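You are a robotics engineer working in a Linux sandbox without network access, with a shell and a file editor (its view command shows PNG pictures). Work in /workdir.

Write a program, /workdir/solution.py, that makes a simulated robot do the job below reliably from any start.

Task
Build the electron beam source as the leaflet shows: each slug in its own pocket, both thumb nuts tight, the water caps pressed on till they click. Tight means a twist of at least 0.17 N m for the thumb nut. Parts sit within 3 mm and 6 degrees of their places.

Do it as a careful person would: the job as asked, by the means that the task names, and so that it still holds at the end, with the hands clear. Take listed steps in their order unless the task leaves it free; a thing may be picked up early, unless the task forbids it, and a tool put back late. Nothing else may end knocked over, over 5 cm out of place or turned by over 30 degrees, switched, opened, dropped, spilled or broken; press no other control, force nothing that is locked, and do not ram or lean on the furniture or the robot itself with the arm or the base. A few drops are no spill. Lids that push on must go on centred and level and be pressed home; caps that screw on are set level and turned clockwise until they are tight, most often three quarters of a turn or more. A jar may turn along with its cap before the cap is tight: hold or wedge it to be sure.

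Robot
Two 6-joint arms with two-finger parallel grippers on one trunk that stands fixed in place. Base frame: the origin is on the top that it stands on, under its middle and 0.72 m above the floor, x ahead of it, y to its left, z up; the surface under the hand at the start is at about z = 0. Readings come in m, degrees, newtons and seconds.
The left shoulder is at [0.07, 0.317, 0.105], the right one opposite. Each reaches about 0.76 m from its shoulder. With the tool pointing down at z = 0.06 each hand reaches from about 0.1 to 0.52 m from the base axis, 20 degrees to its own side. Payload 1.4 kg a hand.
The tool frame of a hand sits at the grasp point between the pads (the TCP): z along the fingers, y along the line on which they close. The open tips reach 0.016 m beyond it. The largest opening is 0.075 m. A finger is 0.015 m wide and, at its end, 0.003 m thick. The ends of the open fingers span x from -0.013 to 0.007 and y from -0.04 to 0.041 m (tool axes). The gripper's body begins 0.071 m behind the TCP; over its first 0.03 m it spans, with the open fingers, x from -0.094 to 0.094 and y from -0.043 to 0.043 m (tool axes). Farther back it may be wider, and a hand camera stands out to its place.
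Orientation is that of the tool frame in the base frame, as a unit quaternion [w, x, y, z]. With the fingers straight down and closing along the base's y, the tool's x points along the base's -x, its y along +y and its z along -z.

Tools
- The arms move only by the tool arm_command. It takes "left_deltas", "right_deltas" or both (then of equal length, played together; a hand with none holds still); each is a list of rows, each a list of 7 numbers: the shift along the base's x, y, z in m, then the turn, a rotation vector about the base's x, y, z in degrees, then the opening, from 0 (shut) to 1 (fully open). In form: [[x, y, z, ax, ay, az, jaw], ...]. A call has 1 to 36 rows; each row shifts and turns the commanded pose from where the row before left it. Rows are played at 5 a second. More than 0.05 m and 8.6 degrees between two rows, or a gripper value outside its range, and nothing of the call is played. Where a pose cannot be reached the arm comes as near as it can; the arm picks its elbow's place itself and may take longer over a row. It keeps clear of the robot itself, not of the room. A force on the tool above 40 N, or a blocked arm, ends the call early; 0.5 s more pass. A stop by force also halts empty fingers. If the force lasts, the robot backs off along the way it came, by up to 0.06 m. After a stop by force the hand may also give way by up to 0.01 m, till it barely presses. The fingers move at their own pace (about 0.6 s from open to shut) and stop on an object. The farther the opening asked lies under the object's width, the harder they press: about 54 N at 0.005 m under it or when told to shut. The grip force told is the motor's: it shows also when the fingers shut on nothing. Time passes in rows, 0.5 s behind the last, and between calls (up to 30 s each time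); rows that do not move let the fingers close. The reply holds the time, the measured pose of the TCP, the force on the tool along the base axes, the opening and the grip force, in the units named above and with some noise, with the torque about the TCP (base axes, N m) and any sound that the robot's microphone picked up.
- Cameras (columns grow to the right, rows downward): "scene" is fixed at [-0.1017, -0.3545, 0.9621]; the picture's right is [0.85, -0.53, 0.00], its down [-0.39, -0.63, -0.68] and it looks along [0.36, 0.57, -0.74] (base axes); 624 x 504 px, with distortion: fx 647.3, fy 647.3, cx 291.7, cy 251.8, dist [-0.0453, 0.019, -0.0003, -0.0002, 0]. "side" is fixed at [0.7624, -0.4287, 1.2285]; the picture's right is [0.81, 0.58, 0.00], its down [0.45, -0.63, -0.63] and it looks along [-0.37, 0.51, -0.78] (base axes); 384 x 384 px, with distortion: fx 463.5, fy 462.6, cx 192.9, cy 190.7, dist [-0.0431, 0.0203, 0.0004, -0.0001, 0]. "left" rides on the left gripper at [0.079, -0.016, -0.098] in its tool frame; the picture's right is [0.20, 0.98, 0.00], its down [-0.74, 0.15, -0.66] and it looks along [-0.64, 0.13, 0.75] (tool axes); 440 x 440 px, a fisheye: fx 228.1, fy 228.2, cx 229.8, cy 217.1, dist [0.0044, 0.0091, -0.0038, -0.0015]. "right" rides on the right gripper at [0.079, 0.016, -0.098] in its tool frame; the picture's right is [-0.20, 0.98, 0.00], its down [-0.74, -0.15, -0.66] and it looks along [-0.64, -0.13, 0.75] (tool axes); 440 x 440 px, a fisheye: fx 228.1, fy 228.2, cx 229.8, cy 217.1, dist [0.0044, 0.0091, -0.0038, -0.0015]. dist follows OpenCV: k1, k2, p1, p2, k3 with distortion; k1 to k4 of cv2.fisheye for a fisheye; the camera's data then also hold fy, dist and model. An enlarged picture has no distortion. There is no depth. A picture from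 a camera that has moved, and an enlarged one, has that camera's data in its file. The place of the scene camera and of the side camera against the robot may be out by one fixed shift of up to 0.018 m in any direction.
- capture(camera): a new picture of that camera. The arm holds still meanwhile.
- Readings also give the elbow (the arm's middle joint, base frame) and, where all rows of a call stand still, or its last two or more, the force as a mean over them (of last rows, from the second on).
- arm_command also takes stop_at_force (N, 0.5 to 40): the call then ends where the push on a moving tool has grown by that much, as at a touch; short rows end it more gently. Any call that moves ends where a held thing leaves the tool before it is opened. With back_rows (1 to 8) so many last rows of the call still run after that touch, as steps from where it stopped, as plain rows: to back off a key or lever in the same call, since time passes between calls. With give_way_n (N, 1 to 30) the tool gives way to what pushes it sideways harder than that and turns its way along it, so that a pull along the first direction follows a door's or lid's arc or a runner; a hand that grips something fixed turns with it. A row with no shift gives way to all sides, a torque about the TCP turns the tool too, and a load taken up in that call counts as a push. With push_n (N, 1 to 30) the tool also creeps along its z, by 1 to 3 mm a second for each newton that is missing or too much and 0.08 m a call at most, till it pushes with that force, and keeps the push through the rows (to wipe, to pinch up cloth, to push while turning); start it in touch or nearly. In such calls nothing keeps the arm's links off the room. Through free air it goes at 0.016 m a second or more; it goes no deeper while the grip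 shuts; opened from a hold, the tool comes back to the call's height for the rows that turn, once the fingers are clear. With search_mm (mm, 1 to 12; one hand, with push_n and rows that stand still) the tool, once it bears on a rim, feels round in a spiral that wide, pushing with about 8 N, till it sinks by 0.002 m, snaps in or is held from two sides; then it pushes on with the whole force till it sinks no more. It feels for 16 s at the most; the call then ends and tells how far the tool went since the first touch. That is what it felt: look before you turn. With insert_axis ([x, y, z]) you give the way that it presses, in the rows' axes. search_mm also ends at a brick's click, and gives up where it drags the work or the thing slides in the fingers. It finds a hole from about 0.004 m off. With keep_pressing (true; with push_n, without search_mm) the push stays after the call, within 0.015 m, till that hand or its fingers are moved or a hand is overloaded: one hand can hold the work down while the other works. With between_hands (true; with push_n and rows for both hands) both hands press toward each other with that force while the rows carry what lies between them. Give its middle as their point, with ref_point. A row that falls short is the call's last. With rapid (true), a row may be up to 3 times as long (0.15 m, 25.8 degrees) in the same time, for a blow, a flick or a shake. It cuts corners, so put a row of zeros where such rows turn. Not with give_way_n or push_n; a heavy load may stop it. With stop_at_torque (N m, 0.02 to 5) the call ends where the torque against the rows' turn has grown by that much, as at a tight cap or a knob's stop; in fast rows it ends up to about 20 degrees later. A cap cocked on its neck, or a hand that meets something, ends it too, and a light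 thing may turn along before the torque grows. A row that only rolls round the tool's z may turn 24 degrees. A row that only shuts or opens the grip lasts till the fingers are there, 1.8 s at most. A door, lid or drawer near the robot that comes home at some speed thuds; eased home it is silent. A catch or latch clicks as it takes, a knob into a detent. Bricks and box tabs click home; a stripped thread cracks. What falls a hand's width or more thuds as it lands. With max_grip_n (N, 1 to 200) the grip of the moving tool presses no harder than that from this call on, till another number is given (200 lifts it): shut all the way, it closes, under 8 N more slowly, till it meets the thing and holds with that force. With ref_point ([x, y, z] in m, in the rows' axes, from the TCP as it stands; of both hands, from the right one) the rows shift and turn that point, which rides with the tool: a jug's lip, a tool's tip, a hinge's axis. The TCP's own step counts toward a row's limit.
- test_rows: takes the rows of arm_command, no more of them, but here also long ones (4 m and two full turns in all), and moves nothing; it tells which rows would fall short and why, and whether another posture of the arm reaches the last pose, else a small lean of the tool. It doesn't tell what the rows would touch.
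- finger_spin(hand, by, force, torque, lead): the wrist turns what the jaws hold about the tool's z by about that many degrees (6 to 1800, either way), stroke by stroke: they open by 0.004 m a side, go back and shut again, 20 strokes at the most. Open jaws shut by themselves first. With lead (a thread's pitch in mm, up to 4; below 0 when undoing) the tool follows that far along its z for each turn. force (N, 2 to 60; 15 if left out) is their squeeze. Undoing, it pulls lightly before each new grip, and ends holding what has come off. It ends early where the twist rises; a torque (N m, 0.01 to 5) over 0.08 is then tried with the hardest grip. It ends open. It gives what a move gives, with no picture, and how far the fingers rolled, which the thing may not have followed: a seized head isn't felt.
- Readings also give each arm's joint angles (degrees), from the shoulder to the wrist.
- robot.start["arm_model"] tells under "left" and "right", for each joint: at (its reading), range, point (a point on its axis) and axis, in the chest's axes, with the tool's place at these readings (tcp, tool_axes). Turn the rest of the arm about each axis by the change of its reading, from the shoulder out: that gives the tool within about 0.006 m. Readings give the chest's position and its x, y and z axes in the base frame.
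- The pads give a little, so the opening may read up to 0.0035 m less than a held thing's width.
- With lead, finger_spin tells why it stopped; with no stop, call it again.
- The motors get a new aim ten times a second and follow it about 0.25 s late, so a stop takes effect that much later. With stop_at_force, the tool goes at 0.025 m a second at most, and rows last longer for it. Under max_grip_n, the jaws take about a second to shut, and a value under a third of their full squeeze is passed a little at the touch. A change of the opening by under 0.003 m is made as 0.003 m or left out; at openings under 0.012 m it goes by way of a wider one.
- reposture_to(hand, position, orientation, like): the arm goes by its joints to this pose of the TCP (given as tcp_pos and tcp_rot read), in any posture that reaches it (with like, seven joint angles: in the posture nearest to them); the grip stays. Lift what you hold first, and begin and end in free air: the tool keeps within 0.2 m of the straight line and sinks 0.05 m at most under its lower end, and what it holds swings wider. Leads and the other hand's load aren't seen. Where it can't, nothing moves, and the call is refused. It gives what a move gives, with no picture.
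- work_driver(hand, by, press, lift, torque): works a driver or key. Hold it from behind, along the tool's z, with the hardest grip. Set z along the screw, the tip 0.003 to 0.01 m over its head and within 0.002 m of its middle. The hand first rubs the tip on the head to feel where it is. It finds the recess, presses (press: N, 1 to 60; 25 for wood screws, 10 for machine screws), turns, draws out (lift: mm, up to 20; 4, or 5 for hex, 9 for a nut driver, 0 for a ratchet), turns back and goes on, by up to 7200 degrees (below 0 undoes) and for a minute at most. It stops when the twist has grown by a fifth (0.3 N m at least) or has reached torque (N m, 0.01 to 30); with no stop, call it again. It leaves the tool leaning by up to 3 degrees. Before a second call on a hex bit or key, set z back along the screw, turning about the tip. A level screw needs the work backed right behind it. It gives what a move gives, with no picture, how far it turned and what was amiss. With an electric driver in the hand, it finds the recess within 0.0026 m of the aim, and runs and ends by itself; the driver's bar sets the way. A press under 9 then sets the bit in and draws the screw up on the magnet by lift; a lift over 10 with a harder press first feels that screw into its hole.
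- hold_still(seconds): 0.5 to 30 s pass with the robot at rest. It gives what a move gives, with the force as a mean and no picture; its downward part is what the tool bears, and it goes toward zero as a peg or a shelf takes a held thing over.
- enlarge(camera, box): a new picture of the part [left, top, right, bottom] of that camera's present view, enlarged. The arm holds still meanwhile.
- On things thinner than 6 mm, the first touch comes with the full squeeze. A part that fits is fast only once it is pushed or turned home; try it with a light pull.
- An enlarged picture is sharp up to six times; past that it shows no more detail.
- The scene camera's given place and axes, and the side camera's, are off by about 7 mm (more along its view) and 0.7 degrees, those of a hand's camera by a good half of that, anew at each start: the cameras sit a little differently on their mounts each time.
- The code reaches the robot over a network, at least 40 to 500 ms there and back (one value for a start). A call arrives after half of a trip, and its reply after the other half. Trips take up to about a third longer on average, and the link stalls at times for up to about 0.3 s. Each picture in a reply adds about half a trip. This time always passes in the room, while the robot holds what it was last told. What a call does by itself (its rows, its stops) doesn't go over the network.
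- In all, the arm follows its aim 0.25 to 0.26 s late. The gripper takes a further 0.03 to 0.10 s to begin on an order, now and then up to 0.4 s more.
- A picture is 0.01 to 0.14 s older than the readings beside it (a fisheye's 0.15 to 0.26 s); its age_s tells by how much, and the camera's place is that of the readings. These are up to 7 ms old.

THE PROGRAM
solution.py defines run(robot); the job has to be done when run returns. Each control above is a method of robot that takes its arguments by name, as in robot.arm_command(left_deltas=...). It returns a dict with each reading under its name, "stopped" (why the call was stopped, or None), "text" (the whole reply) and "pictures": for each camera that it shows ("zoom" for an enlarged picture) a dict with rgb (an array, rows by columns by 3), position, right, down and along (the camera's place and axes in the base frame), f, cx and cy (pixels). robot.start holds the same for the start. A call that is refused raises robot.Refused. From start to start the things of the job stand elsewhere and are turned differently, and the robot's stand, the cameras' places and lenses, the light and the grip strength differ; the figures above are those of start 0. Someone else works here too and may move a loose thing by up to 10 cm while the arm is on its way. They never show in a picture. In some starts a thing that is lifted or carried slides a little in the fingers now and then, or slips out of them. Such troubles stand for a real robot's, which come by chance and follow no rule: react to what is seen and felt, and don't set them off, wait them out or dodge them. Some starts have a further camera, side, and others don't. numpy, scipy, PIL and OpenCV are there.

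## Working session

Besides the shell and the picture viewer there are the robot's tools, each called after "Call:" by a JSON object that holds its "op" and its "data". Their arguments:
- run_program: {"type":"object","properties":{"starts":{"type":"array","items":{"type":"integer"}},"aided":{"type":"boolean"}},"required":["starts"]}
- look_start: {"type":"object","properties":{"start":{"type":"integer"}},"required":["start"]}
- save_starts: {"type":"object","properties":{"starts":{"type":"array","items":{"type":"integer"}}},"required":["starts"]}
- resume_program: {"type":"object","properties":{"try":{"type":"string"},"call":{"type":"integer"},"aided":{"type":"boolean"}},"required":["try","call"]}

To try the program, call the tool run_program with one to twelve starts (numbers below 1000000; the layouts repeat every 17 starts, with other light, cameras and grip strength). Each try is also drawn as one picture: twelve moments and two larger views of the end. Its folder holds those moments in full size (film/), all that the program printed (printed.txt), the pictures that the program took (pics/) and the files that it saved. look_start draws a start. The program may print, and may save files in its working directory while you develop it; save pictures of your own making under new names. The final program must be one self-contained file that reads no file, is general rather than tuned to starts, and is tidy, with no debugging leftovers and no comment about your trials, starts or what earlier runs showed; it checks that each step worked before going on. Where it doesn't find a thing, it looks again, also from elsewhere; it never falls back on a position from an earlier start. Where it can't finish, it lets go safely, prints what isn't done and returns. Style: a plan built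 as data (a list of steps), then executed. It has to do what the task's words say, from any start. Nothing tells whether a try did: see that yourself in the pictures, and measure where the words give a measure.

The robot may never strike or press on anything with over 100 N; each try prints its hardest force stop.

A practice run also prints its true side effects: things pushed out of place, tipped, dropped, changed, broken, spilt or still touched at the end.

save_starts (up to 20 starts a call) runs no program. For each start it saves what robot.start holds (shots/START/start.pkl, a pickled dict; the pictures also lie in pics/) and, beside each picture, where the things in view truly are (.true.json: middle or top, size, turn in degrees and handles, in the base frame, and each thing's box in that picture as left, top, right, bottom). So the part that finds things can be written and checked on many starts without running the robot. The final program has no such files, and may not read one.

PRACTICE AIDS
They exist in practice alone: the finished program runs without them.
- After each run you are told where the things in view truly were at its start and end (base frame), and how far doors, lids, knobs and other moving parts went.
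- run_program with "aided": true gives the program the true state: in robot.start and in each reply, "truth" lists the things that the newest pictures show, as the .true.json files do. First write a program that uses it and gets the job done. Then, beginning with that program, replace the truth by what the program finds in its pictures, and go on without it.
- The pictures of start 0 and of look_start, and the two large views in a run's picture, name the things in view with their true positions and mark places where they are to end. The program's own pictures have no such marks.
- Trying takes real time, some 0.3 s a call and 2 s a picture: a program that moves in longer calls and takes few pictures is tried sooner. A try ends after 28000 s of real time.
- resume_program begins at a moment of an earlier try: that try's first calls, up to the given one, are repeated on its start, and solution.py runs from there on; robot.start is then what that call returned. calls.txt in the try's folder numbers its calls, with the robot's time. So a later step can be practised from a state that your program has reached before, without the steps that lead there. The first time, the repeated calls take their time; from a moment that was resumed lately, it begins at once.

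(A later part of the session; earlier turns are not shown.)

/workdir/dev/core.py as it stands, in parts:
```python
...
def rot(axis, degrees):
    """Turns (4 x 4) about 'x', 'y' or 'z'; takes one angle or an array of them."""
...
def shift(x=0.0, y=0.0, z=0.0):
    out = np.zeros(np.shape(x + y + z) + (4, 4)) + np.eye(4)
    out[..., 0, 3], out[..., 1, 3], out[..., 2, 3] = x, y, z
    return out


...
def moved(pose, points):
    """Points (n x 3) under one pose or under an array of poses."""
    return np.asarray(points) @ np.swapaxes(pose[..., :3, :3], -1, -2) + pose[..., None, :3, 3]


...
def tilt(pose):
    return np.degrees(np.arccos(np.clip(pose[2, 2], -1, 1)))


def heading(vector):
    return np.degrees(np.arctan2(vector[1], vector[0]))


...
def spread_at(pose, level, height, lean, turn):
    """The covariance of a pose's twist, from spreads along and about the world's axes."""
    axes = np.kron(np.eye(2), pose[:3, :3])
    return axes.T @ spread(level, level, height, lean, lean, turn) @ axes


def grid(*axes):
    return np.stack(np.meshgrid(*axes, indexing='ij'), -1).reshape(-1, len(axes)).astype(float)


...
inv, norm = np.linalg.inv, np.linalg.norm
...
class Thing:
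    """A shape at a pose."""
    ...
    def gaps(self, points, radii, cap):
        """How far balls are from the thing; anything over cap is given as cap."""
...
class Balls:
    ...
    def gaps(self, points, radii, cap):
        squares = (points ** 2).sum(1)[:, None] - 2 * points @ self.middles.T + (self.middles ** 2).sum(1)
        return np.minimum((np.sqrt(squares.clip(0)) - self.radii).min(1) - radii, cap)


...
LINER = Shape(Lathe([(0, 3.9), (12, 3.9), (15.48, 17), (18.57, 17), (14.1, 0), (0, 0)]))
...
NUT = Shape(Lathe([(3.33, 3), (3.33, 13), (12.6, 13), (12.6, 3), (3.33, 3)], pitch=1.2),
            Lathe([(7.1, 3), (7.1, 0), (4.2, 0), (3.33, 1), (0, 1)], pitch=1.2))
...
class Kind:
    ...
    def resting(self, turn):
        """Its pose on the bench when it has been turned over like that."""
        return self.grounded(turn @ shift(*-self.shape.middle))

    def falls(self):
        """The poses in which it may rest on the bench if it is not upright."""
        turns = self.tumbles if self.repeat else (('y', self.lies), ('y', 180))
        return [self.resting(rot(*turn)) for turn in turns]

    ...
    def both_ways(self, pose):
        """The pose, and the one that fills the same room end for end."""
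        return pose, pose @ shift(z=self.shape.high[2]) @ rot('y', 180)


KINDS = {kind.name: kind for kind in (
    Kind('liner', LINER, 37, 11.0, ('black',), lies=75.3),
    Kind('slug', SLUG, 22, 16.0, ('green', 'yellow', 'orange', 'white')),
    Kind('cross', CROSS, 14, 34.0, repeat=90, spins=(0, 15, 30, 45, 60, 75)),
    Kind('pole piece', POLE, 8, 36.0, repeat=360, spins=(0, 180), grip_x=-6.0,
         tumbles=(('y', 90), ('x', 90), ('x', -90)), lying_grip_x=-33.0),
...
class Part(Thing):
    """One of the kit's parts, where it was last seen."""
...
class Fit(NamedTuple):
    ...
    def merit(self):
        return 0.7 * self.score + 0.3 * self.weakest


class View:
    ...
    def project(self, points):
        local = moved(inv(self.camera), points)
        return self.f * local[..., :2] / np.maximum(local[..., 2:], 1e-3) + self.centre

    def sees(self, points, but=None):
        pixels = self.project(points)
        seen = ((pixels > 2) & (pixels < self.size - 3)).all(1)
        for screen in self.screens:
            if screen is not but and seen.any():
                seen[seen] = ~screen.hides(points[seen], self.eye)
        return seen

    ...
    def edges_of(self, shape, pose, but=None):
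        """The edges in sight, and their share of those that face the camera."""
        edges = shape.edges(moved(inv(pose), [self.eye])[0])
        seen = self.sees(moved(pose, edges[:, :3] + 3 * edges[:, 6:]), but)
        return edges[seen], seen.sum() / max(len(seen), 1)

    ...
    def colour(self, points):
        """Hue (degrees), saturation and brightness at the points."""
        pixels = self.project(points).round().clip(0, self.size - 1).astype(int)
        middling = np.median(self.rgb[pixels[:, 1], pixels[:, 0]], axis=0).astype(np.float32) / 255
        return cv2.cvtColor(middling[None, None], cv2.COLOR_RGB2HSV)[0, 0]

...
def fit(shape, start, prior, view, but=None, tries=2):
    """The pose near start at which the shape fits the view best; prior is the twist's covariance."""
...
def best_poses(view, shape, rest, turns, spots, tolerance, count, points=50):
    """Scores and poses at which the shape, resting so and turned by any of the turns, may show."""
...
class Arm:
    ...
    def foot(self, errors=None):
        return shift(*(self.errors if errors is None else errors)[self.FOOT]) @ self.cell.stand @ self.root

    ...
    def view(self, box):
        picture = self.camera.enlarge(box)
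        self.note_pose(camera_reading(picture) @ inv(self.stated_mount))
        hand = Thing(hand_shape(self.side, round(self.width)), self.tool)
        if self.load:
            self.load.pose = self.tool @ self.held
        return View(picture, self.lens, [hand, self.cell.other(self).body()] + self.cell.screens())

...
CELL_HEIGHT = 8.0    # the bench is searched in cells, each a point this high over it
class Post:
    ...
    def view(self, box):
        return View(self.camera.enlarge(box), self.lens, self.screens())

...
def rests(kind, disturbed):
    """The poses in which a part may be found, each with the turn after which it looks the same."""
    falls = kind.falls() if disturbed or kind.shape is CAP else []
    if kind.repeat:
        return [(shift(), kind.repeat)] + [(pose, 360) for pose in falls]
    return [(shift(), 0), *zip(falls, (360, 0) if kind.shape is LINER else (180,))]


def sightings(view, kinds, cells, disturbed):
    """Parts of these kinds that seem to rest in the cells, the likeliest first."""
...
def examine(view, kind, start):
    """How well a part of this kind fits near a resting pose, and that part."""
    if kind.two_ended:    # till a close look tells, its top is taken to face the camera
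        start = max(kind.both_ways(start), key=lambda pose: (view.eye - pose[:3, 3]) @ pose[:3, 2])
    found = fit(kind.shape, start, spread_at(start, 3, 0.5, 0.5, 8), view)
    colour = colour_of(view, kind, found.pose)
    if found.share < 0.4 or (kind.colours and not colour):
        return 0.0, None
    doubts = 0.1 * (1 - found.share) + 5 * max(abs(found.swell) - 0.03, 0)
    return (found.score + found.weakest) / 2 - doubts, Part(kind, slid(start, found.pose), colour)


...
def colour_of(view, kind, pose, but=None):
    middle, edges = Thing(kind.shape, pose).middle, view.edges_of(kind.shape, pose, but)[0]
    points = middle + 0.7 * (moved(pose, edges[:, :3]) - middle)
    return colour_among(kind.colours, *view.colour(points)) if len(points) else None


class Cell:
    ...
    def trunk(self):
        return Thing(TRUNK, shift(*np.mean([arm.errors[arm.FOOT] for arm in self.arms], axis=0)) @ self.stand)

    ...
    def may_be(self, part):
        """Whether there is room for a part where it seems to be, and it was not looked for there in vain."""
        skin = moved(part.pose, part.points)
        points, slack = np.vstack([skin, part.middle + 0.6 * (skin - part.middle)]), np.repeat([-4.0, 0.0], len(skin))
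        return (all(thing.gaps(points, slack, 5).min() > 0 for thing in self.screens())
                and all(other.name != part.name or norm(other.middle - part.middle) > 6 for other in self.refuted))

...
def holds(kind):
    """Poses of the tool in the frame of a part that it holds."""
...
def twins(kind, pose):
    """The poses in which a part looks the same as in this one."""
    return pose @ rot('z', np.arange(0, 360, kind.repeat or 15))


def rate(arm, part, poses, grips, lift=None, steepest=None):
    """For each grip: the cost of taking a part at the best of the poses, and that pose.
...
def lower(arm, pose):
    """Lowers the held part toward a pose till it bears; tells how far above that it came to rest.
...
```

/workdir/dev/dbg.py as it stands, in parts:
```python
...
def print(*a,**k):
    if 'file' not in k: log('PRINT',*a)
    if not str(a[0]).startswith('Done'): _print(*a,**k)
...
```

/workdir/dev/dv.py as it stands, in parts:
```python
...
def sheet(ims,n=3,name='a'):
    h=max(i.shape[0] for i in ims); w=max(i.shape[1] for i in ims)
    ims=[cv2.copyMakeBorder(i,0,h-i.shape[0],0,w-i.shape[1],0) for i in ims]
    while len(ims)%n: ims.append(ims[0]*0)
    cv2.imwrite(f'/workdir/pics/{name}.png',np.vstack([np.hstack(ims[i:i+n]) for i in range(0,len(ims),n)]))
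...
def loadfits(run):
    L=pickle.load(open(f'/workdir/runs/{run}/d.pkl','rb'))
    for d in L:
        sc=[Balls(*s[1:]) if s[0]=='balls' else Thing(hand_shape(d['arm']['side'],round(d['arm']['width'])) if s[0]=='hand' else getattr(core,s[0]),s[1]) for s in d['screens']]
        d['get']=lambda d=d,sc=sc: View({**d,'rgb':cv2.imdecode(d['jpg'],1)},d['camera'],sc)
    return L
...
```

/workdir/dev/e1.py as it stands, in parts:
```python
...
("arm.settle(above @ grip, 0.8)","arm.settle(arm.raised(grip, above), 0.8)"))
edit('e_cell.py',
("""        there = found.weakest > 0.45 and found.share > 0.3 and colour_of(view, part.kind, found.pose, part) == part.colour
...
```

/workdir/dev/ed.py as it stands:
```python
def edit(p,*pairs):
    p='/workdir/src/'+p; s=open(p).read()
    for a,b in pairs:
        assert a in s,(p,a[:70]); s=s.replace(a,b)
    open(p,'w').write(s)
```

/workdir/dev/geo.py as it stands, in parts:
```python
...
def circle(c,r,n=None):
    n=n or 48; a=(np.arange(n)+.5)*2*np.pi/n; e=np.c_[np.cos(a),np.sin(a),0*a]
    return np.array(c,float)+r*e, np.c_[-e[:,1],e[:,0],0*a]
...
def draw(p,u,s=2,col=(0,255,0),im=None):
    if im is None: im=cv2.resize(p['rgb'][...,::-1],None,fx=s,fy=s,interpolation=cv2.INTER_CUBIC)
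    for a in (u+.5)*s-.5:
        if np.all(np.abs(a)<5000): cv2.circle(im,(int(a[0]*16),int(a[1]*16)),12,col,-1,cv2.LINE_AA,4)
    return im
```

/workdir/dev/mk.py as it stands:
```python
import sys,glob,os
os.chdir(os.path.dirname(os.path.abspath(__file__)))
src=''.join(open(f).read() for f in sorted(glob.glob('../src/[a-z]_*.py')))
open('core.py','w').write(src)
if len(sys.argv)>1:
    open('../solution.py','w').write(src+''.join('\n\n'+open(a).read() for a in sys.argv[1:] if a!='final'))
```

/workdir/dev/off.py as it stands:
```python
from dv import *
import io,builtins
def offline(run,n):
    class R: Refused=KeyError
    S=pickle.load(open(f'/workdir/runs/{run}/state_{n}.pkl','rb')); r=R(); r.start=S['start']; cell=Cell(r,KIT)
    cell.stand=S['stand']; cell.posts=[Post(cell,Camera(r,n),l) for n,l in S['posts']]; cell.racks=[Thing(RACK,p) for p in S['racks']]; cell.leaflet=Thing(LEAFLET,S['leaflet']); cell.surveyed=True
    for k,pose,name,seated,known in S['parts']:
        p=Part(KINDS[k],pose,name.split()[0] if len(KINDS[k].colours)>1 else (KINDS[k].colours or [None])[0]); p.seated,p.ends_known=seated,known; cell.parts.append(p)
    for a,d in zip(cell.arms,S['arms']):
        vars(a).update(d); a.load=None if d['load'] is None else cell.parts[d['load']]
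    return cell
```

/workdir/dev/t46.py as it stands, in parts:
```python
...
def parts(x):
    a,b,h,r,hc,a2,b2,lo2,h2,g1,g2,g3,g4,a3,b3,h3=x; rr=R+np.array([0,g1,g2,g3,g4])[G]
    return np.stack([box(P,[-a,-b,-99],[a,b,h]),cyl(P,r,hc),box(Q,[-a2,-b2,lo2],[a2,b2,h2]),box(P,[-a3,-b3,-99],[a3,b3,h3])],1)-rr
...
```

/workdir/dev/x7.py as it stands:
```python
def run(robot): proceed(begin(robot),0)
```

View /workdir/pics/a.png

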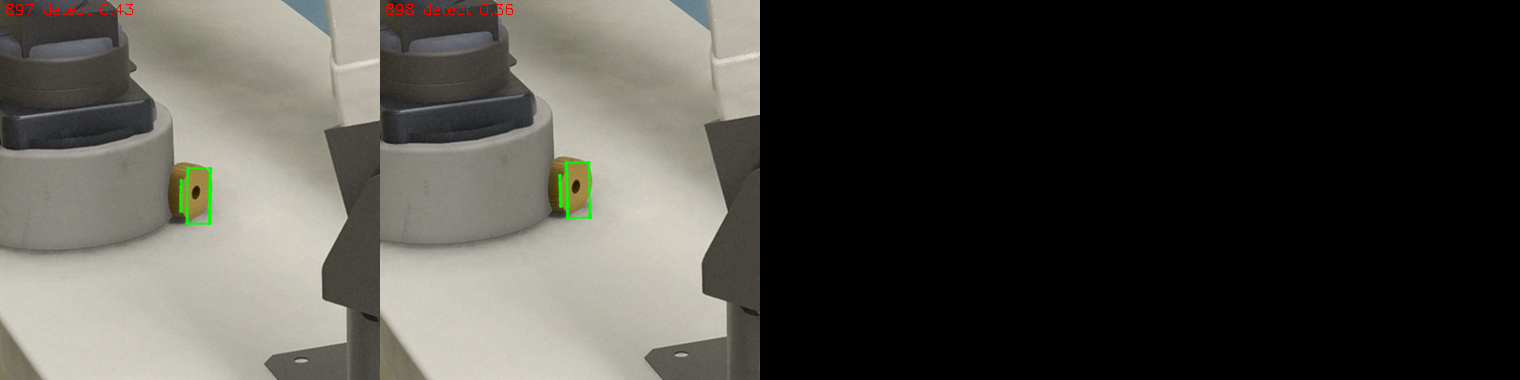

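```bash
cd /workdir/dev; cat ../src/f_route.py; grep -n -A12 "def loadfits" dv.py; grep -n -A14 "def showfits" dv.py
```

```text
# ----------------------------------------------------------------------------------------- routes

Leg = namedtuple('Leg', 'cost part arm hold start end final')
LEAN = 14.0         # a part that is being turned over may be let go leaning by this much
HOPELESS = 240.0    # a grip that costs more is not tried


def from_above(place, tips, spins, pitches):
    """Poses of the tool over a place, pitched either way, with the fingertips so high."""
    spins, pitches = grid(spins, np.unique(np.outer([1, -1], pitches))).T
    heights = tips + 5 * np.cos(np.radians(pitches)) + 6 * np.abs(np.sin(np.radians(pitches)))
    return shift(*place[:2], heights) @ rot('z', spins) @ rot('y', pitches) @ DOWN @ shift(z=-11)


@lru_cache(maxsize=None)
def holds(kind):
    """Poses of the tool in the frame of a part that it holds."""
    poses = [from_above([kind.grip_x, 0], kind.tips, kind.spins, [0, 10, 20, 30, 38, 45])]
    if not kind.repeat:    # a round part may lie on its side or stand on its head
        pitches = np.outer([1, -1], [52, 58, 68, 79, 90, 102, 115, 127]).ravel()
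        poses.append(shift(z=kind.shape.middle[2] + 1) @ rot('y', pitches) @ DOWN @ shift(z=-12.8))
        poses.append(inv(kind.falls()[1]) @ from_above([0, 0], max(kind.shape.high[2] - 16, 1.5), (0,), [38, 45]))
    else:
        for lying in kind.falls()[1:]:
            spot = moved(lying, [(kind.lying_grip_x, 0, kind.shape.middle[2])])[0]
            poses.append(inv(lying) @ from_above(spot, max(2 * spot[2] - 11, 1.2), (0, 180), [0, 15, 30, 35, 40]))
    return np.vstack(poses)


def twins(kind, pose):
    """The poses in which a part looks the same as in this one."""
    return pose @ rot('z', np.arange(0, 360, kind.repeat or 15))


def rate(arm, part, poses, grips, lift=None, steepest=None):
    """For each grip: the cost of taking a part at the best of the poses, and that pose.

    With a lift, it is the cost of leaving the part there, coming from so high.
    """
    tools, taking = poses[:, None] @ grips, lift is None
    steepest = steepest or (61 if Thing(part.shape, poses[0]).middle[2] > 30 else 50)
    lifts = arm.headroom(tools) if taking else lift
    low, high = arm.joints_for(tools), arm.joints_for(arm.raised(tools, lifts))
    room, slant = np.minimum(arm.leeway(low), arm.leeway(high)), np.degrees(np.arccos(-tools[..., 2, 2].clip(-1, 1)))
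    lean = np.degrees(np.arccos(poses[:, 2, 2].clip(-1, 1)))[:, None]
    costs = np.where((room > 1.5) & (slant < steepest) & (np.abs(tools[..., 2, 1]) < 0.25),
                     0.15 * slant + (slant - 39).clip(0) * (tools[..., 2, 3] < 35) + 50 * np.abs(tools[..., 2, 1])
                     + (10 - room).clip(0) + 20 * (room < 2.5) + np.abs(low[..., 4:]).sum(-1) / 60
                     + (low[..., 2] - 130).clip(0) / 2 + lean - lean.min() + 15 * taking * (lifts < LIFT), np.inf)
    for who, tool in arm.cell.shunned:
        near, askew = norm((tools - tool)[..., :3, 3], axis=-1) < 15, norm((tools - tool)[..., :3, :3], axis=(-1, -2))
        costs += (who is arm) * near * (6 * (askew < 0.5) + 12 * (askew < 0.15))
    things, spans = arm.cell.obstacles(arm, part, parked=True), np.array([part.kind.span(grip) for grip in grips])
    for joints, wider, swell, least, penalty, growth in (
            (low, 6, 1.1, 0.3, 40, 12), (high, 6, 1.0, 4.0, 20, 6), (low, 18 if taking else 8, 1.5, -0.4, 8, 0.3)):
        for span in set(spans):
            left = (costs < HOPELESS) & (spans == span)
            if left.any():
                short = least - arm.clearance(joints[left], things, span + wider, swell=swell, cap=6)
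                costs[left] += (short > 0) * (penalty + growth * short ** 2)
    return np.where(costs < HOPELESS, costs, np.inf).min(0), poses[costs.argmin(0)]


def berths(cell, part):
    """Poses in which a part can be left on free bench, within easy reach of either arm or of both."""
    spots = grid(np.arange(BENCH[0][0] + 40, BENCH[0][1], 15), np.arange(BENCH[1][0] + 30, BENCH[1][1] - 30, 15), [6])
    radii, things = np.full(len(spots), norm(part.shape.high - part.shape.middle)), cell.obstacles(cell.arms[0], part)[:-1]
    room = np.min([thing.gaps(spots, radii, 60) for thing in things + [Thing(PEDESTAL_ZONE, cell.arms[0].foot())]], axis=0)
    local = [moved(inv(arm.foot()), spots) for arm in cell.arms]
    strain = [np.abs(norm(points[:, :2], axis=1) - 320) + (60 - points[:, 0]).clip(0) for points in local]
    chosen = {k for effort in (*strain, np.maximum(*strain))
              for k in best_cells(np.where(room > 15, room - 0.4 * effort, -np.inf), spots, 90, 3)}
    ways = [rot('z', turn) for turn in range(0, part.kind.repeat or 1, 30)]
    ups = twins(part.kind, part.pose)[:, 2, :3]
    for rest in part.kind.falls() if tilt(part.pose) > 30 else []:
        if (ups @ rest[2, :3]).max() > -0.5 if part.kind.repeat else tilt(rest) < 135:
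            ways += [rot('z', turn) @ rest for turn in range(0, 360, 30 if part.kind.repeat else 45)]
    return [shift(*spots[k, :2]) @ way for k in sorted(chosen) for way in ways]


def landings(part, berth):
    """The poses in which the part may be let go so that it comes to rest at the berth."""
    poses = twins(part.kind, berth)
    if part.kind.repeat or tilt(part.pose) < tilt(berth) + 30:
        return poses
    lean = LEAN + 90 - part.kind.lies
    return np.vstack([poses] + [part.kind.grounded(poses @ rot('y', way * lean)) for way in (1, -1)])


def shortest_way(lengths):
    """Nodes from 0 to 1; empty if they are not joined."""
    _, before = dijkstra(lengths.T, indices=1, return_predecessors=True)
    way = [0]
    while before[way[-1]] >= 0:
        way.append(int(before[way[-1]]))
    return way if way[-1] == 1 else []


def first_leg(cell, part, step, relay):
    """The first leg of the best route to the step's seat: straight there, or by way of berths.

    A part that is in a hand already sets out in the grip that it has.
    """
    stops = berths(cell, part) if relay else []
    holder = next((arm for arm in cell.arms if arm.load is part), None)
    grips = np.vstack([[inv(holder.held)], holds(part.kind)]) if holder else holds(part.kind)
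    takes, gives = np.full((2, 2, len(stops) + 2, len(grips)), np.inf)
    starts, ends = np.zeros((2, *takes.shape, 4, 4))
    for a, arm in enumerate(cell.arms):
        if not holder:
            takes[a, 0], starts[a, 0] = rate(arm, part, twins(part.kind, part.pose), grips)
        takes[a, 0, 0] = 0 if arm is holder else takes[a, 0, 0]
        gives[a, 1], ends[a, 1] = rate(arm, part, twins(part.kind, step.seat), grips, step.lift, step.slant)
        for k, berth in enumerate(stops, 2):
            takes[a, k], starts[a, k] = rate(arm, part, twins(part.kind, berth), grips)
            gives[a, k], ends[a, k] = rate(arm, part, landings(part, berth), grips, LIFT)
    legs = (takes[:, :, None] + gives[:, None] + 15).transpose(1, 2, 0, 3)
    way = shortest_way(legs.min((2, 3)))
    if not way:
        return None
    a, h = np.unravel_index(legs[0, way[1]].argmin(), legs.shape[2:])
    return Leg(sum(legs[i, j].min() for i, j in zip(way, way[1:])), part, cell.arms[a], grips[h],
               starts[a, 0, h], ends[a, way[1], h], way[1] == 1)


def choose_leg(cell, parts, step):
    for relay in (False, True):
        legs = [leg for leg in (first_leg(cell, part, step, relay) for part in parts) if leg]
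        if legs and (relay or min(leg.cost for leg in legs) < 48):
            return min(legs, key=lambda leg: leg.cost)
    raise Impasse(f'no way is found to bring the {step.part} to its place')
83:def loadfits(run):
84-    L=pickle.load(open(f'/workdir/runs/{run}/d.pkl','rb'))
85-    for d in L:
86-        sc=[Balls(*s[1:]) if s[0]=='balls' else Thing(hand_shape(d['arm']['side'],round(d['arm']['width'])) if s[0]=='hand' else getattr(core,s[0]),s[1]) for s in d['screens']]
87-        d['get']=lambda d=d,sc=sc: View({**d,'rgb':cv2.imdecode(d['jpg'],1)},d['camera'],sc)
88-    return L
89-def showfits(ds,n=4,size=380,name='a'):
90-    ims=[]
91-    for d in ds:
92-        v=d['get'](); im=draw(v,getattr(core,d['shape'],None),d['pose'],size/v.size[0]); cv2.putText(im,f"{d['n']} {d['who']} {d['score']:.2f}",(4,14),0,.5,(0,0,255),1); ims.append(im)
93-    sheet(ims,n,name)
89:def showfits(ds,n=4,size=380,name='a'):
90-    ims=[]
91-    for d in ds:
92-        v=d['get'](); im=draw(v,getattr(core,d['shape'],None),d['pose'],size/v.size[0]); cv2.putText(im,f"{d['n']} {d['who']} {d['score']:.2f}",(4,14),0,.5,(0,0,255),1); ims.append(im)
93-    sheet(ims,n,name)
```

```bash
cd /workdir/dev; cat > t45.py <<'E'
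from off import *
cell=offline('040_start114',881)
d=[d for d in loadfits('040_start114') if d['n']==898][0]; v=d['get']()
kind=KINDS['nut']
cells=grid(np.arange(-325,-270,10),np.arange(15,80,10),[8.])
print('sees',v.sees(cells).reshape(6,-1).astype(int))
r=sightings(v,[kind],cells,True)
for s,p in r[:4]: print(round(s,2),p.middle,heading(p.pose[:,2]),cell.may_be(p), cell.trunk.gaps(moved(p.pose,p.points),np.zeros(len(p.points)),5).min())
print('trunk',cell.trunk.pose[:3,3],[a.foot()[:3,3] for a in cell.arms])
p=r[0][1]; im=draw(v,NUT,p.pose,2)
a=np.radians(np.arange(0,360,3))
for z in (0,60):
  for q in v.project(moved(cell.trunk.pose,np.c_[51*np.cos(a),51*np.sin(a),0*a+z]))*2: cv2.circle(im,tuple(q.astype(int)),1,(0,0,255),-1)
sheet([im],1)
cell.parts.append(p)
for pose in kind.both_ways(p.pose):
  p.pose=pose
  for arm in cell.arms:
    c,_=rate(arm,p,twins(kind,p.pose),holds(kind)); print(arm.side,c.round())
E
python t45.py
```

```text
sees [[1 1 0 0 0 0 0]
 [1 1 0 0 0 0 0]
 [1 1 1 0 0 0 0]
 [1 1 1 1 1 0 0]
 [1 1 1 1 1 1 1]
 [1 1 1 1 1 1 1]]
trunk [-342.03   75.2    -3.36] [array([-273.58,  375.24,   -4.6 ]), array([-290.47, -224.56,   -2.11])]Traceback (most recent call last):
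  File "/workdir/dev/t45.py", line 10, in <module>
    p=r[0][1]; im=draw(v,NUT,p.pose,2)
      ~^^^
IndexError: list index out of range
```

View /workdir/pics/a.png

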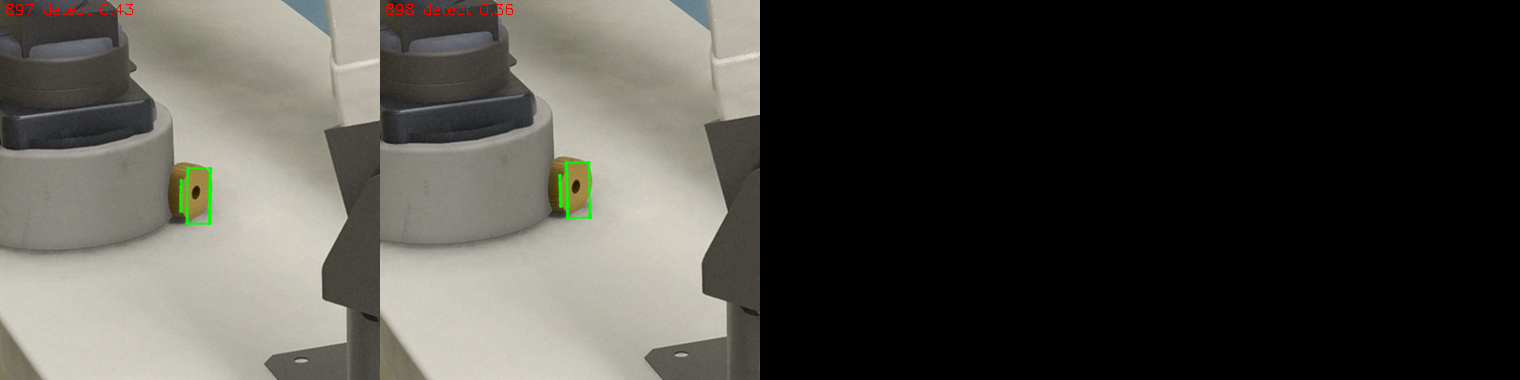

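```bash
cd /workdir/dev; sed -i 's/^r=sightings/v.screens=[]\nr=sightings/' t45.py; python t45.py 2>&1 | tail -14
```

```text
sees [[1 1 0 0 0 0 0]
 [1 1 0 0 0 0 0]
 [1 1 1 0 0 0 0]
 [1 1 1 1 1 0 0]
 [1 1 1 1 1 1 1]
 [1 1 1 1 1 1 1]]
trunk [-342.03   75.2    -3.36] [array([-273.58,  375.24,   -4.6 ]), array([-290.47, -224.56,   -2.11])]
Traceback (most recent call last):
  File "/workdir/dev/t45.py", line 11, in <module>
    p=r[0][1]; im=draw(v,NUT,p.pose,2)
      ~^^^
IndexError: list index out of range
```

View /workdir/pics/a.png

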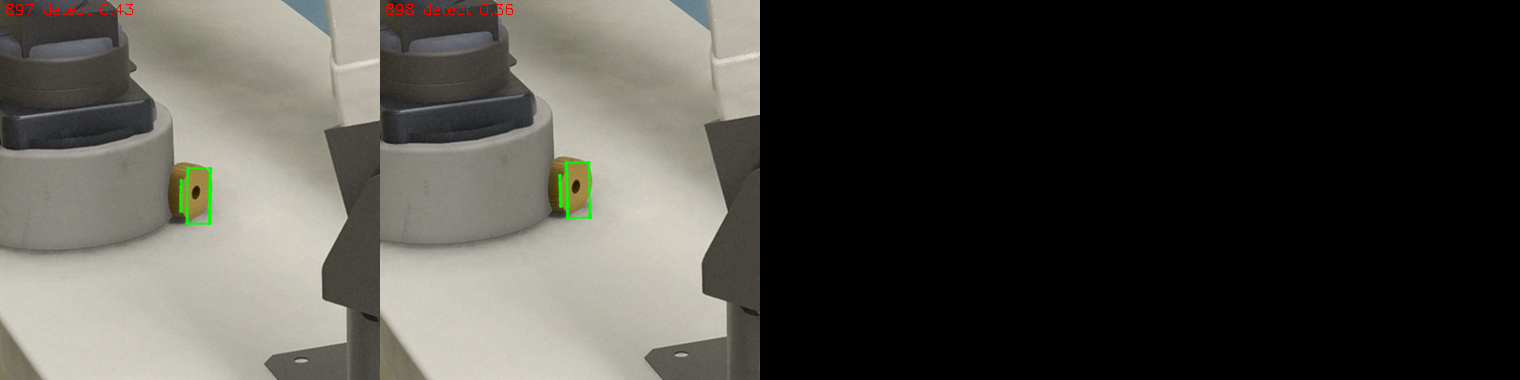

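```bash
cd /workdir/dev; cat > t45.py <<'E'
from off import *
cell=offline('040_start114',881)
d=[d for d in loadfits('040_start114') if d['n']==898][0]; v=d['get'](); v.screens=[]
kind=KINDS['nut']; print('eye',v.eye)
spots=grid(np.arange(-325,-270,2),np.arange(15,80,2),[0.])
R=[]
for lean in (50,60,70,80,90,100,110,120,130):
  for s,st in best_poses(v,NUT,kind.resting(rot('y',lean)),np.arange(0,360,10),spots,1,2):
    f=fit(NUT,st,spread_at(st,3,1.5,5,8),v); R.append((f.merit(),lean,f))
R.sort(key=lambda r:-r[0])
for m,l,f in R[:5]: print(round(m,2),l,tilt(f.pose),heading(f.pose[:,2]),Thing(NUT,f.pose).middle,colour_of(v,kind,f.pose))
p=Part(kind,R[0][2].pose,'yellow'); im=draw(v,NUT,p.pose,2)
print(cell.may_be(p), cell.trunk.gaps(moved(p.pose,p.points),np.zeros(len(p.points)),5).min())
a=np.radians(np.arange(0,360,3))
for z in (0,60):
  for q in v.project(moved(cell.trunk.pose,np.c_[51*np.cos(a),51*np.sin(a),0*a+z]))*2: cv2.circle(im,tuple(int(x) for x in q),1,(0,0,255),-1)
sheet([im],1)
cell.parts.append(p)
for arm in cell.arms:
    c,_=rate(arm,p,twins(kind,p.pose),holds(kind)); print(arm.side,c.round())
E
python t45.py
```

```text
eye [ -657.1  -1163.03   450.58]
0.77 110 90.44936578491554 -54.27875677193961 [-292.7    49.95   12.62] yellow
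0.77 80 90.0508743750666 -54.173758483943956 [-293.66   46.72   13.76] yellow
0.76 100 90.33829491927057 -54.22852043292368 [-292.34   51.15   12.17] yellow
0.76 90 90.1485242402638 -54.22398183857678 [-292.33   51.14   12.17] yellow
0.75 70 89.81295219653887 -54.01115402000436 [-293.19   48.36   13.15] yellow
False -27.471333839587995
left [inf inf inf inf inf inf inf inf inf inf inf inf inf inf inf inf inf inf inf inf inf inf inf inf inf inf inf inf inf inf inf]
right [inf inf inf inf inf inf inf inf inf inf inf inf inf inf inf inf inf inf inf inf inf inf inf inf inf inf inf inf inf inf inf]
```

View /workdir/pics/a.png

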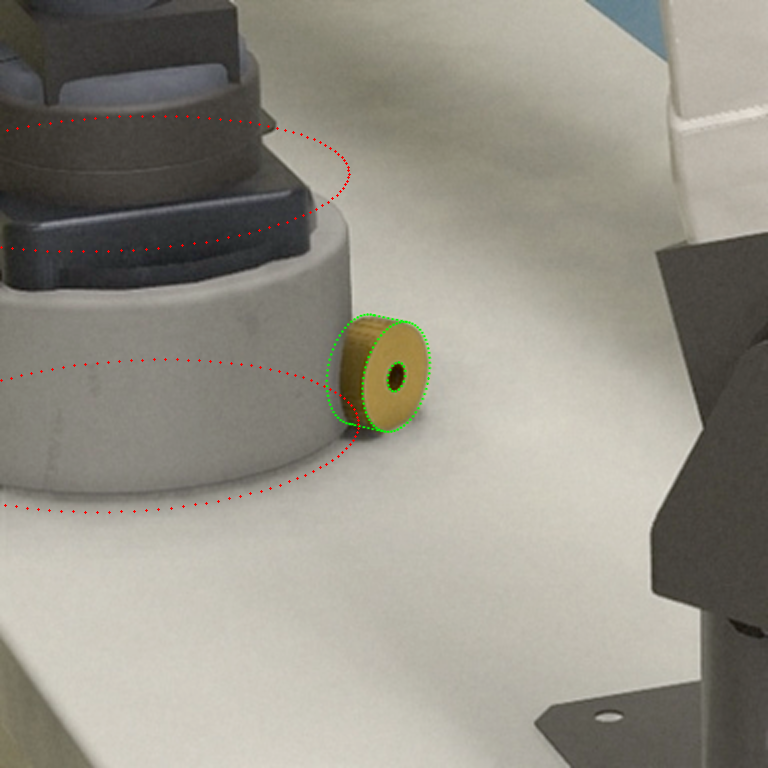

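```bash
cd /workdir/dev; cat > t46.py <<'E'
from off import *
import core
kind=KINDS['nut']
for n in (897,898):
  d=[d for d in loadfits('040_start114') if d['n']==n][0]
  for scr in (1,0):
    v=d['get']()
    if not scr: v.screens=[]
    cells=grid(np.arange(-325,-270,10),np.arange(15,80,10),[8.]); pitch=10/3
    spots = (cells[:, None] + grid(*[np.arange(pitch / 2 - 5, 5, pitch)] * 2, [-CELL_HEIGHT])).reshape(-1, 3)
    for rep in (180,360):
        s,st=best_poses(v,NUT,kind.falls()[0],np.arange(0,rep,20),spots,pitch/2.5,4,50)[0]
        sc,p=examine(v,kind,st)
        print(n,scr,rep,round(s,2),round(heading(st[:,2])),Thing(NUT,st).middle,round(sc,2))
    print([round(float(best_poses(v,NUT,kind.falls()[0],[t],spots,pitch/2.5,1,50)[0][0]),2) for t in range(0,360,20)])
E
python t46.py
```

```text
897 1 180 0.61 80 [-290.54   48.07   12.59] 0.3
897 1 360 0.65 -60 [-291.75   49.37   12.59] 0.87
[0.54, 0.42, 0.38, 0.42, 0.61, 0.56, 0.51, 0.45, 0.57, 0.63, 0.51, 0.51, 0.49, 0.53, 0.61, 0.65, 0.61, 0.53]
897 0 180 0.61 80 [-290.54   48.07   12.59] 0.42
897 0 360 0.65 -60 [-291.75   49.37   12.59] 0.76
[0.54, 0.42, 0.38, 0.42, 0.61, 0.56, 0.51, 0.45, 0.57, 0.63, 0.51, 0.51, 0.49, 0.53, 0.61, 0.65, 0.61, 0.53]
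898 1 180 0.61 80 [-290.54   48.07   12.59] 0.3
898 1 360 0.65 -60 [-291.75   49.37   12.59] 0.88
[0.54, 0.43, 0.39, 0.43, 0.61, 0.56, 0.51, 0.46, 0.58, 0.63, 0.52, 0.51, 0.49, 0.54, 0.61, 0.65, 0.61, 0.53]
898 0 180 0.61 80 [-290.54   48.07   12.59] 0.44
898 0 360 0.65 -60 [-291.75   49.37   12.59] 0.76
[0.54, 0.43, 0.39, 0.43, 0.61, 0.56, 0.51, 0.46, 0.58, 0.63, 0.52, 0.51, 0.49, 0.54, 0.61, 0.65, 0.61, 0.53]
```

```bash
cd /workdir/dev; cp core.py core_old.py; python - <<'E'
from ed import edit
edit('e_cell.py',
("""    return [(shift(), 0), *zip(falls, (360, 0) if kind.shape is LINER else (180,))]""",
 """    return [(shift(), 0), *zip(falls, (360, 0) if kind.shape in (LINER, NUT) else (180,))]"""),
('''    if kind.two_ended:    # till a close look tells, its top is taken to face the camera
        start = max(kind.both_ways(start), key=lambda pose: (view.eye - pose[:3, 3]) @ pose[:3, 2])
    found = fit(kind.shape, start, spread_at(start, 3, 0.5, 0.5, 8), view)
''','''    starts = kind.both_ways(start) if kind.two_ended else [start]
    fits = [fit(kind.shape, start, spread_at(start, 3, 0.5, 0.5, 8), view) for start in starts]
    # Till a close look tells, its top is rather taken to face the camera.
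    start, found = max(zip(starts, fits), key=lambda pair: pair[1].merit() + 0.08 * (moved(inv(pair[0]), [view.eye])[0, 2] > 0))
'''))
E
python mk.py; cat > t47.py <<'E'
from dv import *
import core,core_old,glob
rows=[]
for run in sorted(glob.glob('/workdir/runs/03[5-8]*/d.pkl')+glob.glob('/workdir/runs/040*/d.pkl')):
    run=run.split('/')[-2]; last=-9; k=0
    try: L=loadfits(run)
    except Exception as e: continue
    for d in L:
        if d['shape'] in('NUT','CAP') and d['who'] in('detect','tell_ends','confirm') and d['score']>.74 and d['n']>last+4 and (tilt(d['pose'])>45 and (d['shape']=='NUT' or d['who']=='detect')):
            last=d['n']; v=d['get'](); m=Thing(getattr(core,d['shape']),d['pose']).middle
            v.screens=[s for s in v.screens if not(hasattr(s,'middle') and norm(s.middle-m)<12)]
            cells=grid(m[0]+np.arange(-23,30,10),m[1]+np.arange(-26,30,10),[8.]); out=[]
            for c in (core_old,core):
                r=[(s,p) for s,p in c.sightings(v,[c.KINDS[d['shape'].lower()]],cells,True) if norm(p.middle-m)<8]
                out.append(r[0][0] if r else 0)
            rows.append((d['shape'],*out))
            if abs(out[0]-out[1])>.08 or out[1]<.66: print(run,d['n'],d['shape'],d['who'],round(tilt(d['pose'])),round(d['score'],2),np.array(out))
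for s in('NUT','CAP'):
    a=np.array([r[1:] for r in rows if r[0]==s]); print(s,len(a),a.mean(0),(a>.67).sum(0))
E
python t47.py
```

```text
036_start64 66 CAP detect 90 0.87 [0 0]
036_start66 355 NUT confirm 90 0.87 [0 0]
036_start68 301 NUT confirm 90 0.87 [0.   0.77]
036_start69 517 NUT confirm 89 0.86 [0 0]
040_start114 621 NUT detect 90 0.8 [0.   0.78]
040_start122 716 NUT confirm 180 0.89 [0.76 0.86]
040_start122 736 NUT confirm 180 0.89 [0.74 0.86]
040_start130 40 CAP detect 90 0.92 [0.58 0.67]
NUT 31 [0.68 0.74] [27 29]
CAP 53 [0.87 0.87] [51 52]
```

```bash
cd /workdir/dev; cat > t48.py <<'E'
from dv import *
import core
ims=[]
for run,n in (('036_start64',66),('036_start66',355),('036_start69',517),('040_start130',40)):
    d=[d for d in loadfits(run) if d['n']==n][-1]; v=d['get'](); kind=KINDS[d['shape'].lower()]; m=Thing(kind.shape,d['pose']).middle
    v.screens=[s for s in v.screens if not(hasattr(s,'middle') and norm(s.middle-m)<12)]
    cells=grid(m[0]+np.arange(-23,30,10),m[1]+np.arange(-26,30,10),[8.]); pitch=10/3
    spots = (cells[:, None] + grid(*[np.arange(pitch / 2 - 5, 5, pitch)] * 2, [-CELL_HEIGHT])).reshape(-1, 3)
    e=v.edges_of(kind.shape,d['pose'])[0]; print(run,m,v.colour(m+.7*(moved(d['pose'],e[:,:3])-m)),round(heading(d['pose'][:,2])))
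    for s,st in best_poses(v,kind.shape,kind.falls()[0],np.arange(0,360,20),spots,pitch/2.5,2,50):
        f=fit(kind.shape,st,spread_at(st,3,.5,.5,8),v)
        print('   ',round(s,2),round(heading(st[:,2])),Thing(kind.shape,st).middle,round(examine(v,kind,st)[0],2),round(f.merit(),2))
    ims.append(draw(v,kind.shape,d['pose'],380/v.size[0]))
sheet(ims,4)
E
python t48.py
```

```text
036_start64 [ 206.47 -144.76    8.96] [2.7  0.63 0.56] -102
    0.57 -100 [ 208.21 -145.      8.82] 0.74 0.8
    0.52 120 [ 194.6  -147.83    8.82] 0.0 0.75
036_start66 [ -27.64 -177.47   12.44] [41.2   0.73  0.45] 90
    0.56 180 [ -10.47 -193.47   12.59] 0.0 0.24
    0.47 0 [ -14.14 -186.8    12.59] 0.0 0.24
036_start69 [-140.8  -186.82   13.13] [40.09  0.71  0.59] 135
    0.48 40 [-132.15 -185.31   12.59] 0.0 0.47
    0.48 -140 [-118.78 -197.     12.59] 0.0 0.91
040_start130 [-97.86 155.76   8.76] [219.29   0.72   0.61] 48
    0.77 60 [-95.33 152.69   8.82] 0.67 0.68
    0.69 -120 [-96.4  153.5    8.82] 0.64 0.66
```

View /workdir/pics/a.png

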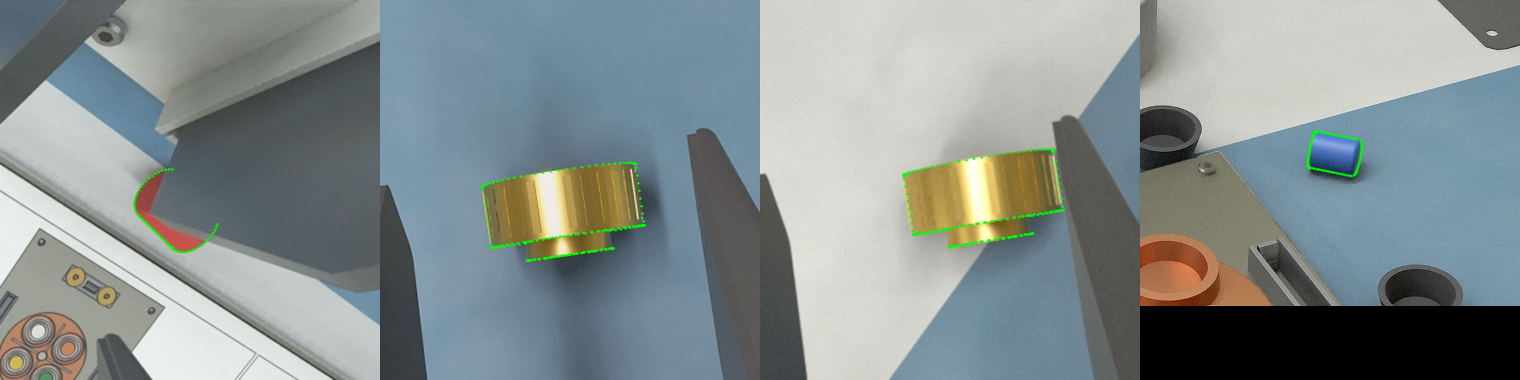

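```bash
cd /workdir/dev; python mk.py dbg.py x7.py; grep -n -A14 "^def examine" ../src/e_cell.py
```

```text
81:def examine(view, kind, start):
82-    """How well a part of this kind fits near a resting pose, and that part."""
83-    starts = kind.both_ways(start) if kind.two_ended else [start]
84-    fits = [fit(kind.shape, start, spread_at(start, 3, 0.5, 0.5, 8), view) for start in starts]
85-    # Till a close look tells, its top is rather taken to face the camera.
86-    start, found = max(zip(starts, fits), key=lambda pair: pair[1].merit() + 0.08 * (moved(inv(pair[0]), [view.eye])[0, 2] > 0))
87-    colour = colour_of(view, kind, found.pose)
88-    if found.share < 0.4 or (kind.colours and not colour):
89-        return 0.0, None
90-    doubts = 0.1 * (1 - found.share) + 5 * max(abs(found.swell) - 0.03, 0)
91-    return (found.score + found.weakest) / 2 - doubts, Part(kind, slid(start, found.pose), colour)
92-
93-
94-def slid(rest, pose):
95-    """A resting pose, shifted and turned along the bench toward another pose."""
```

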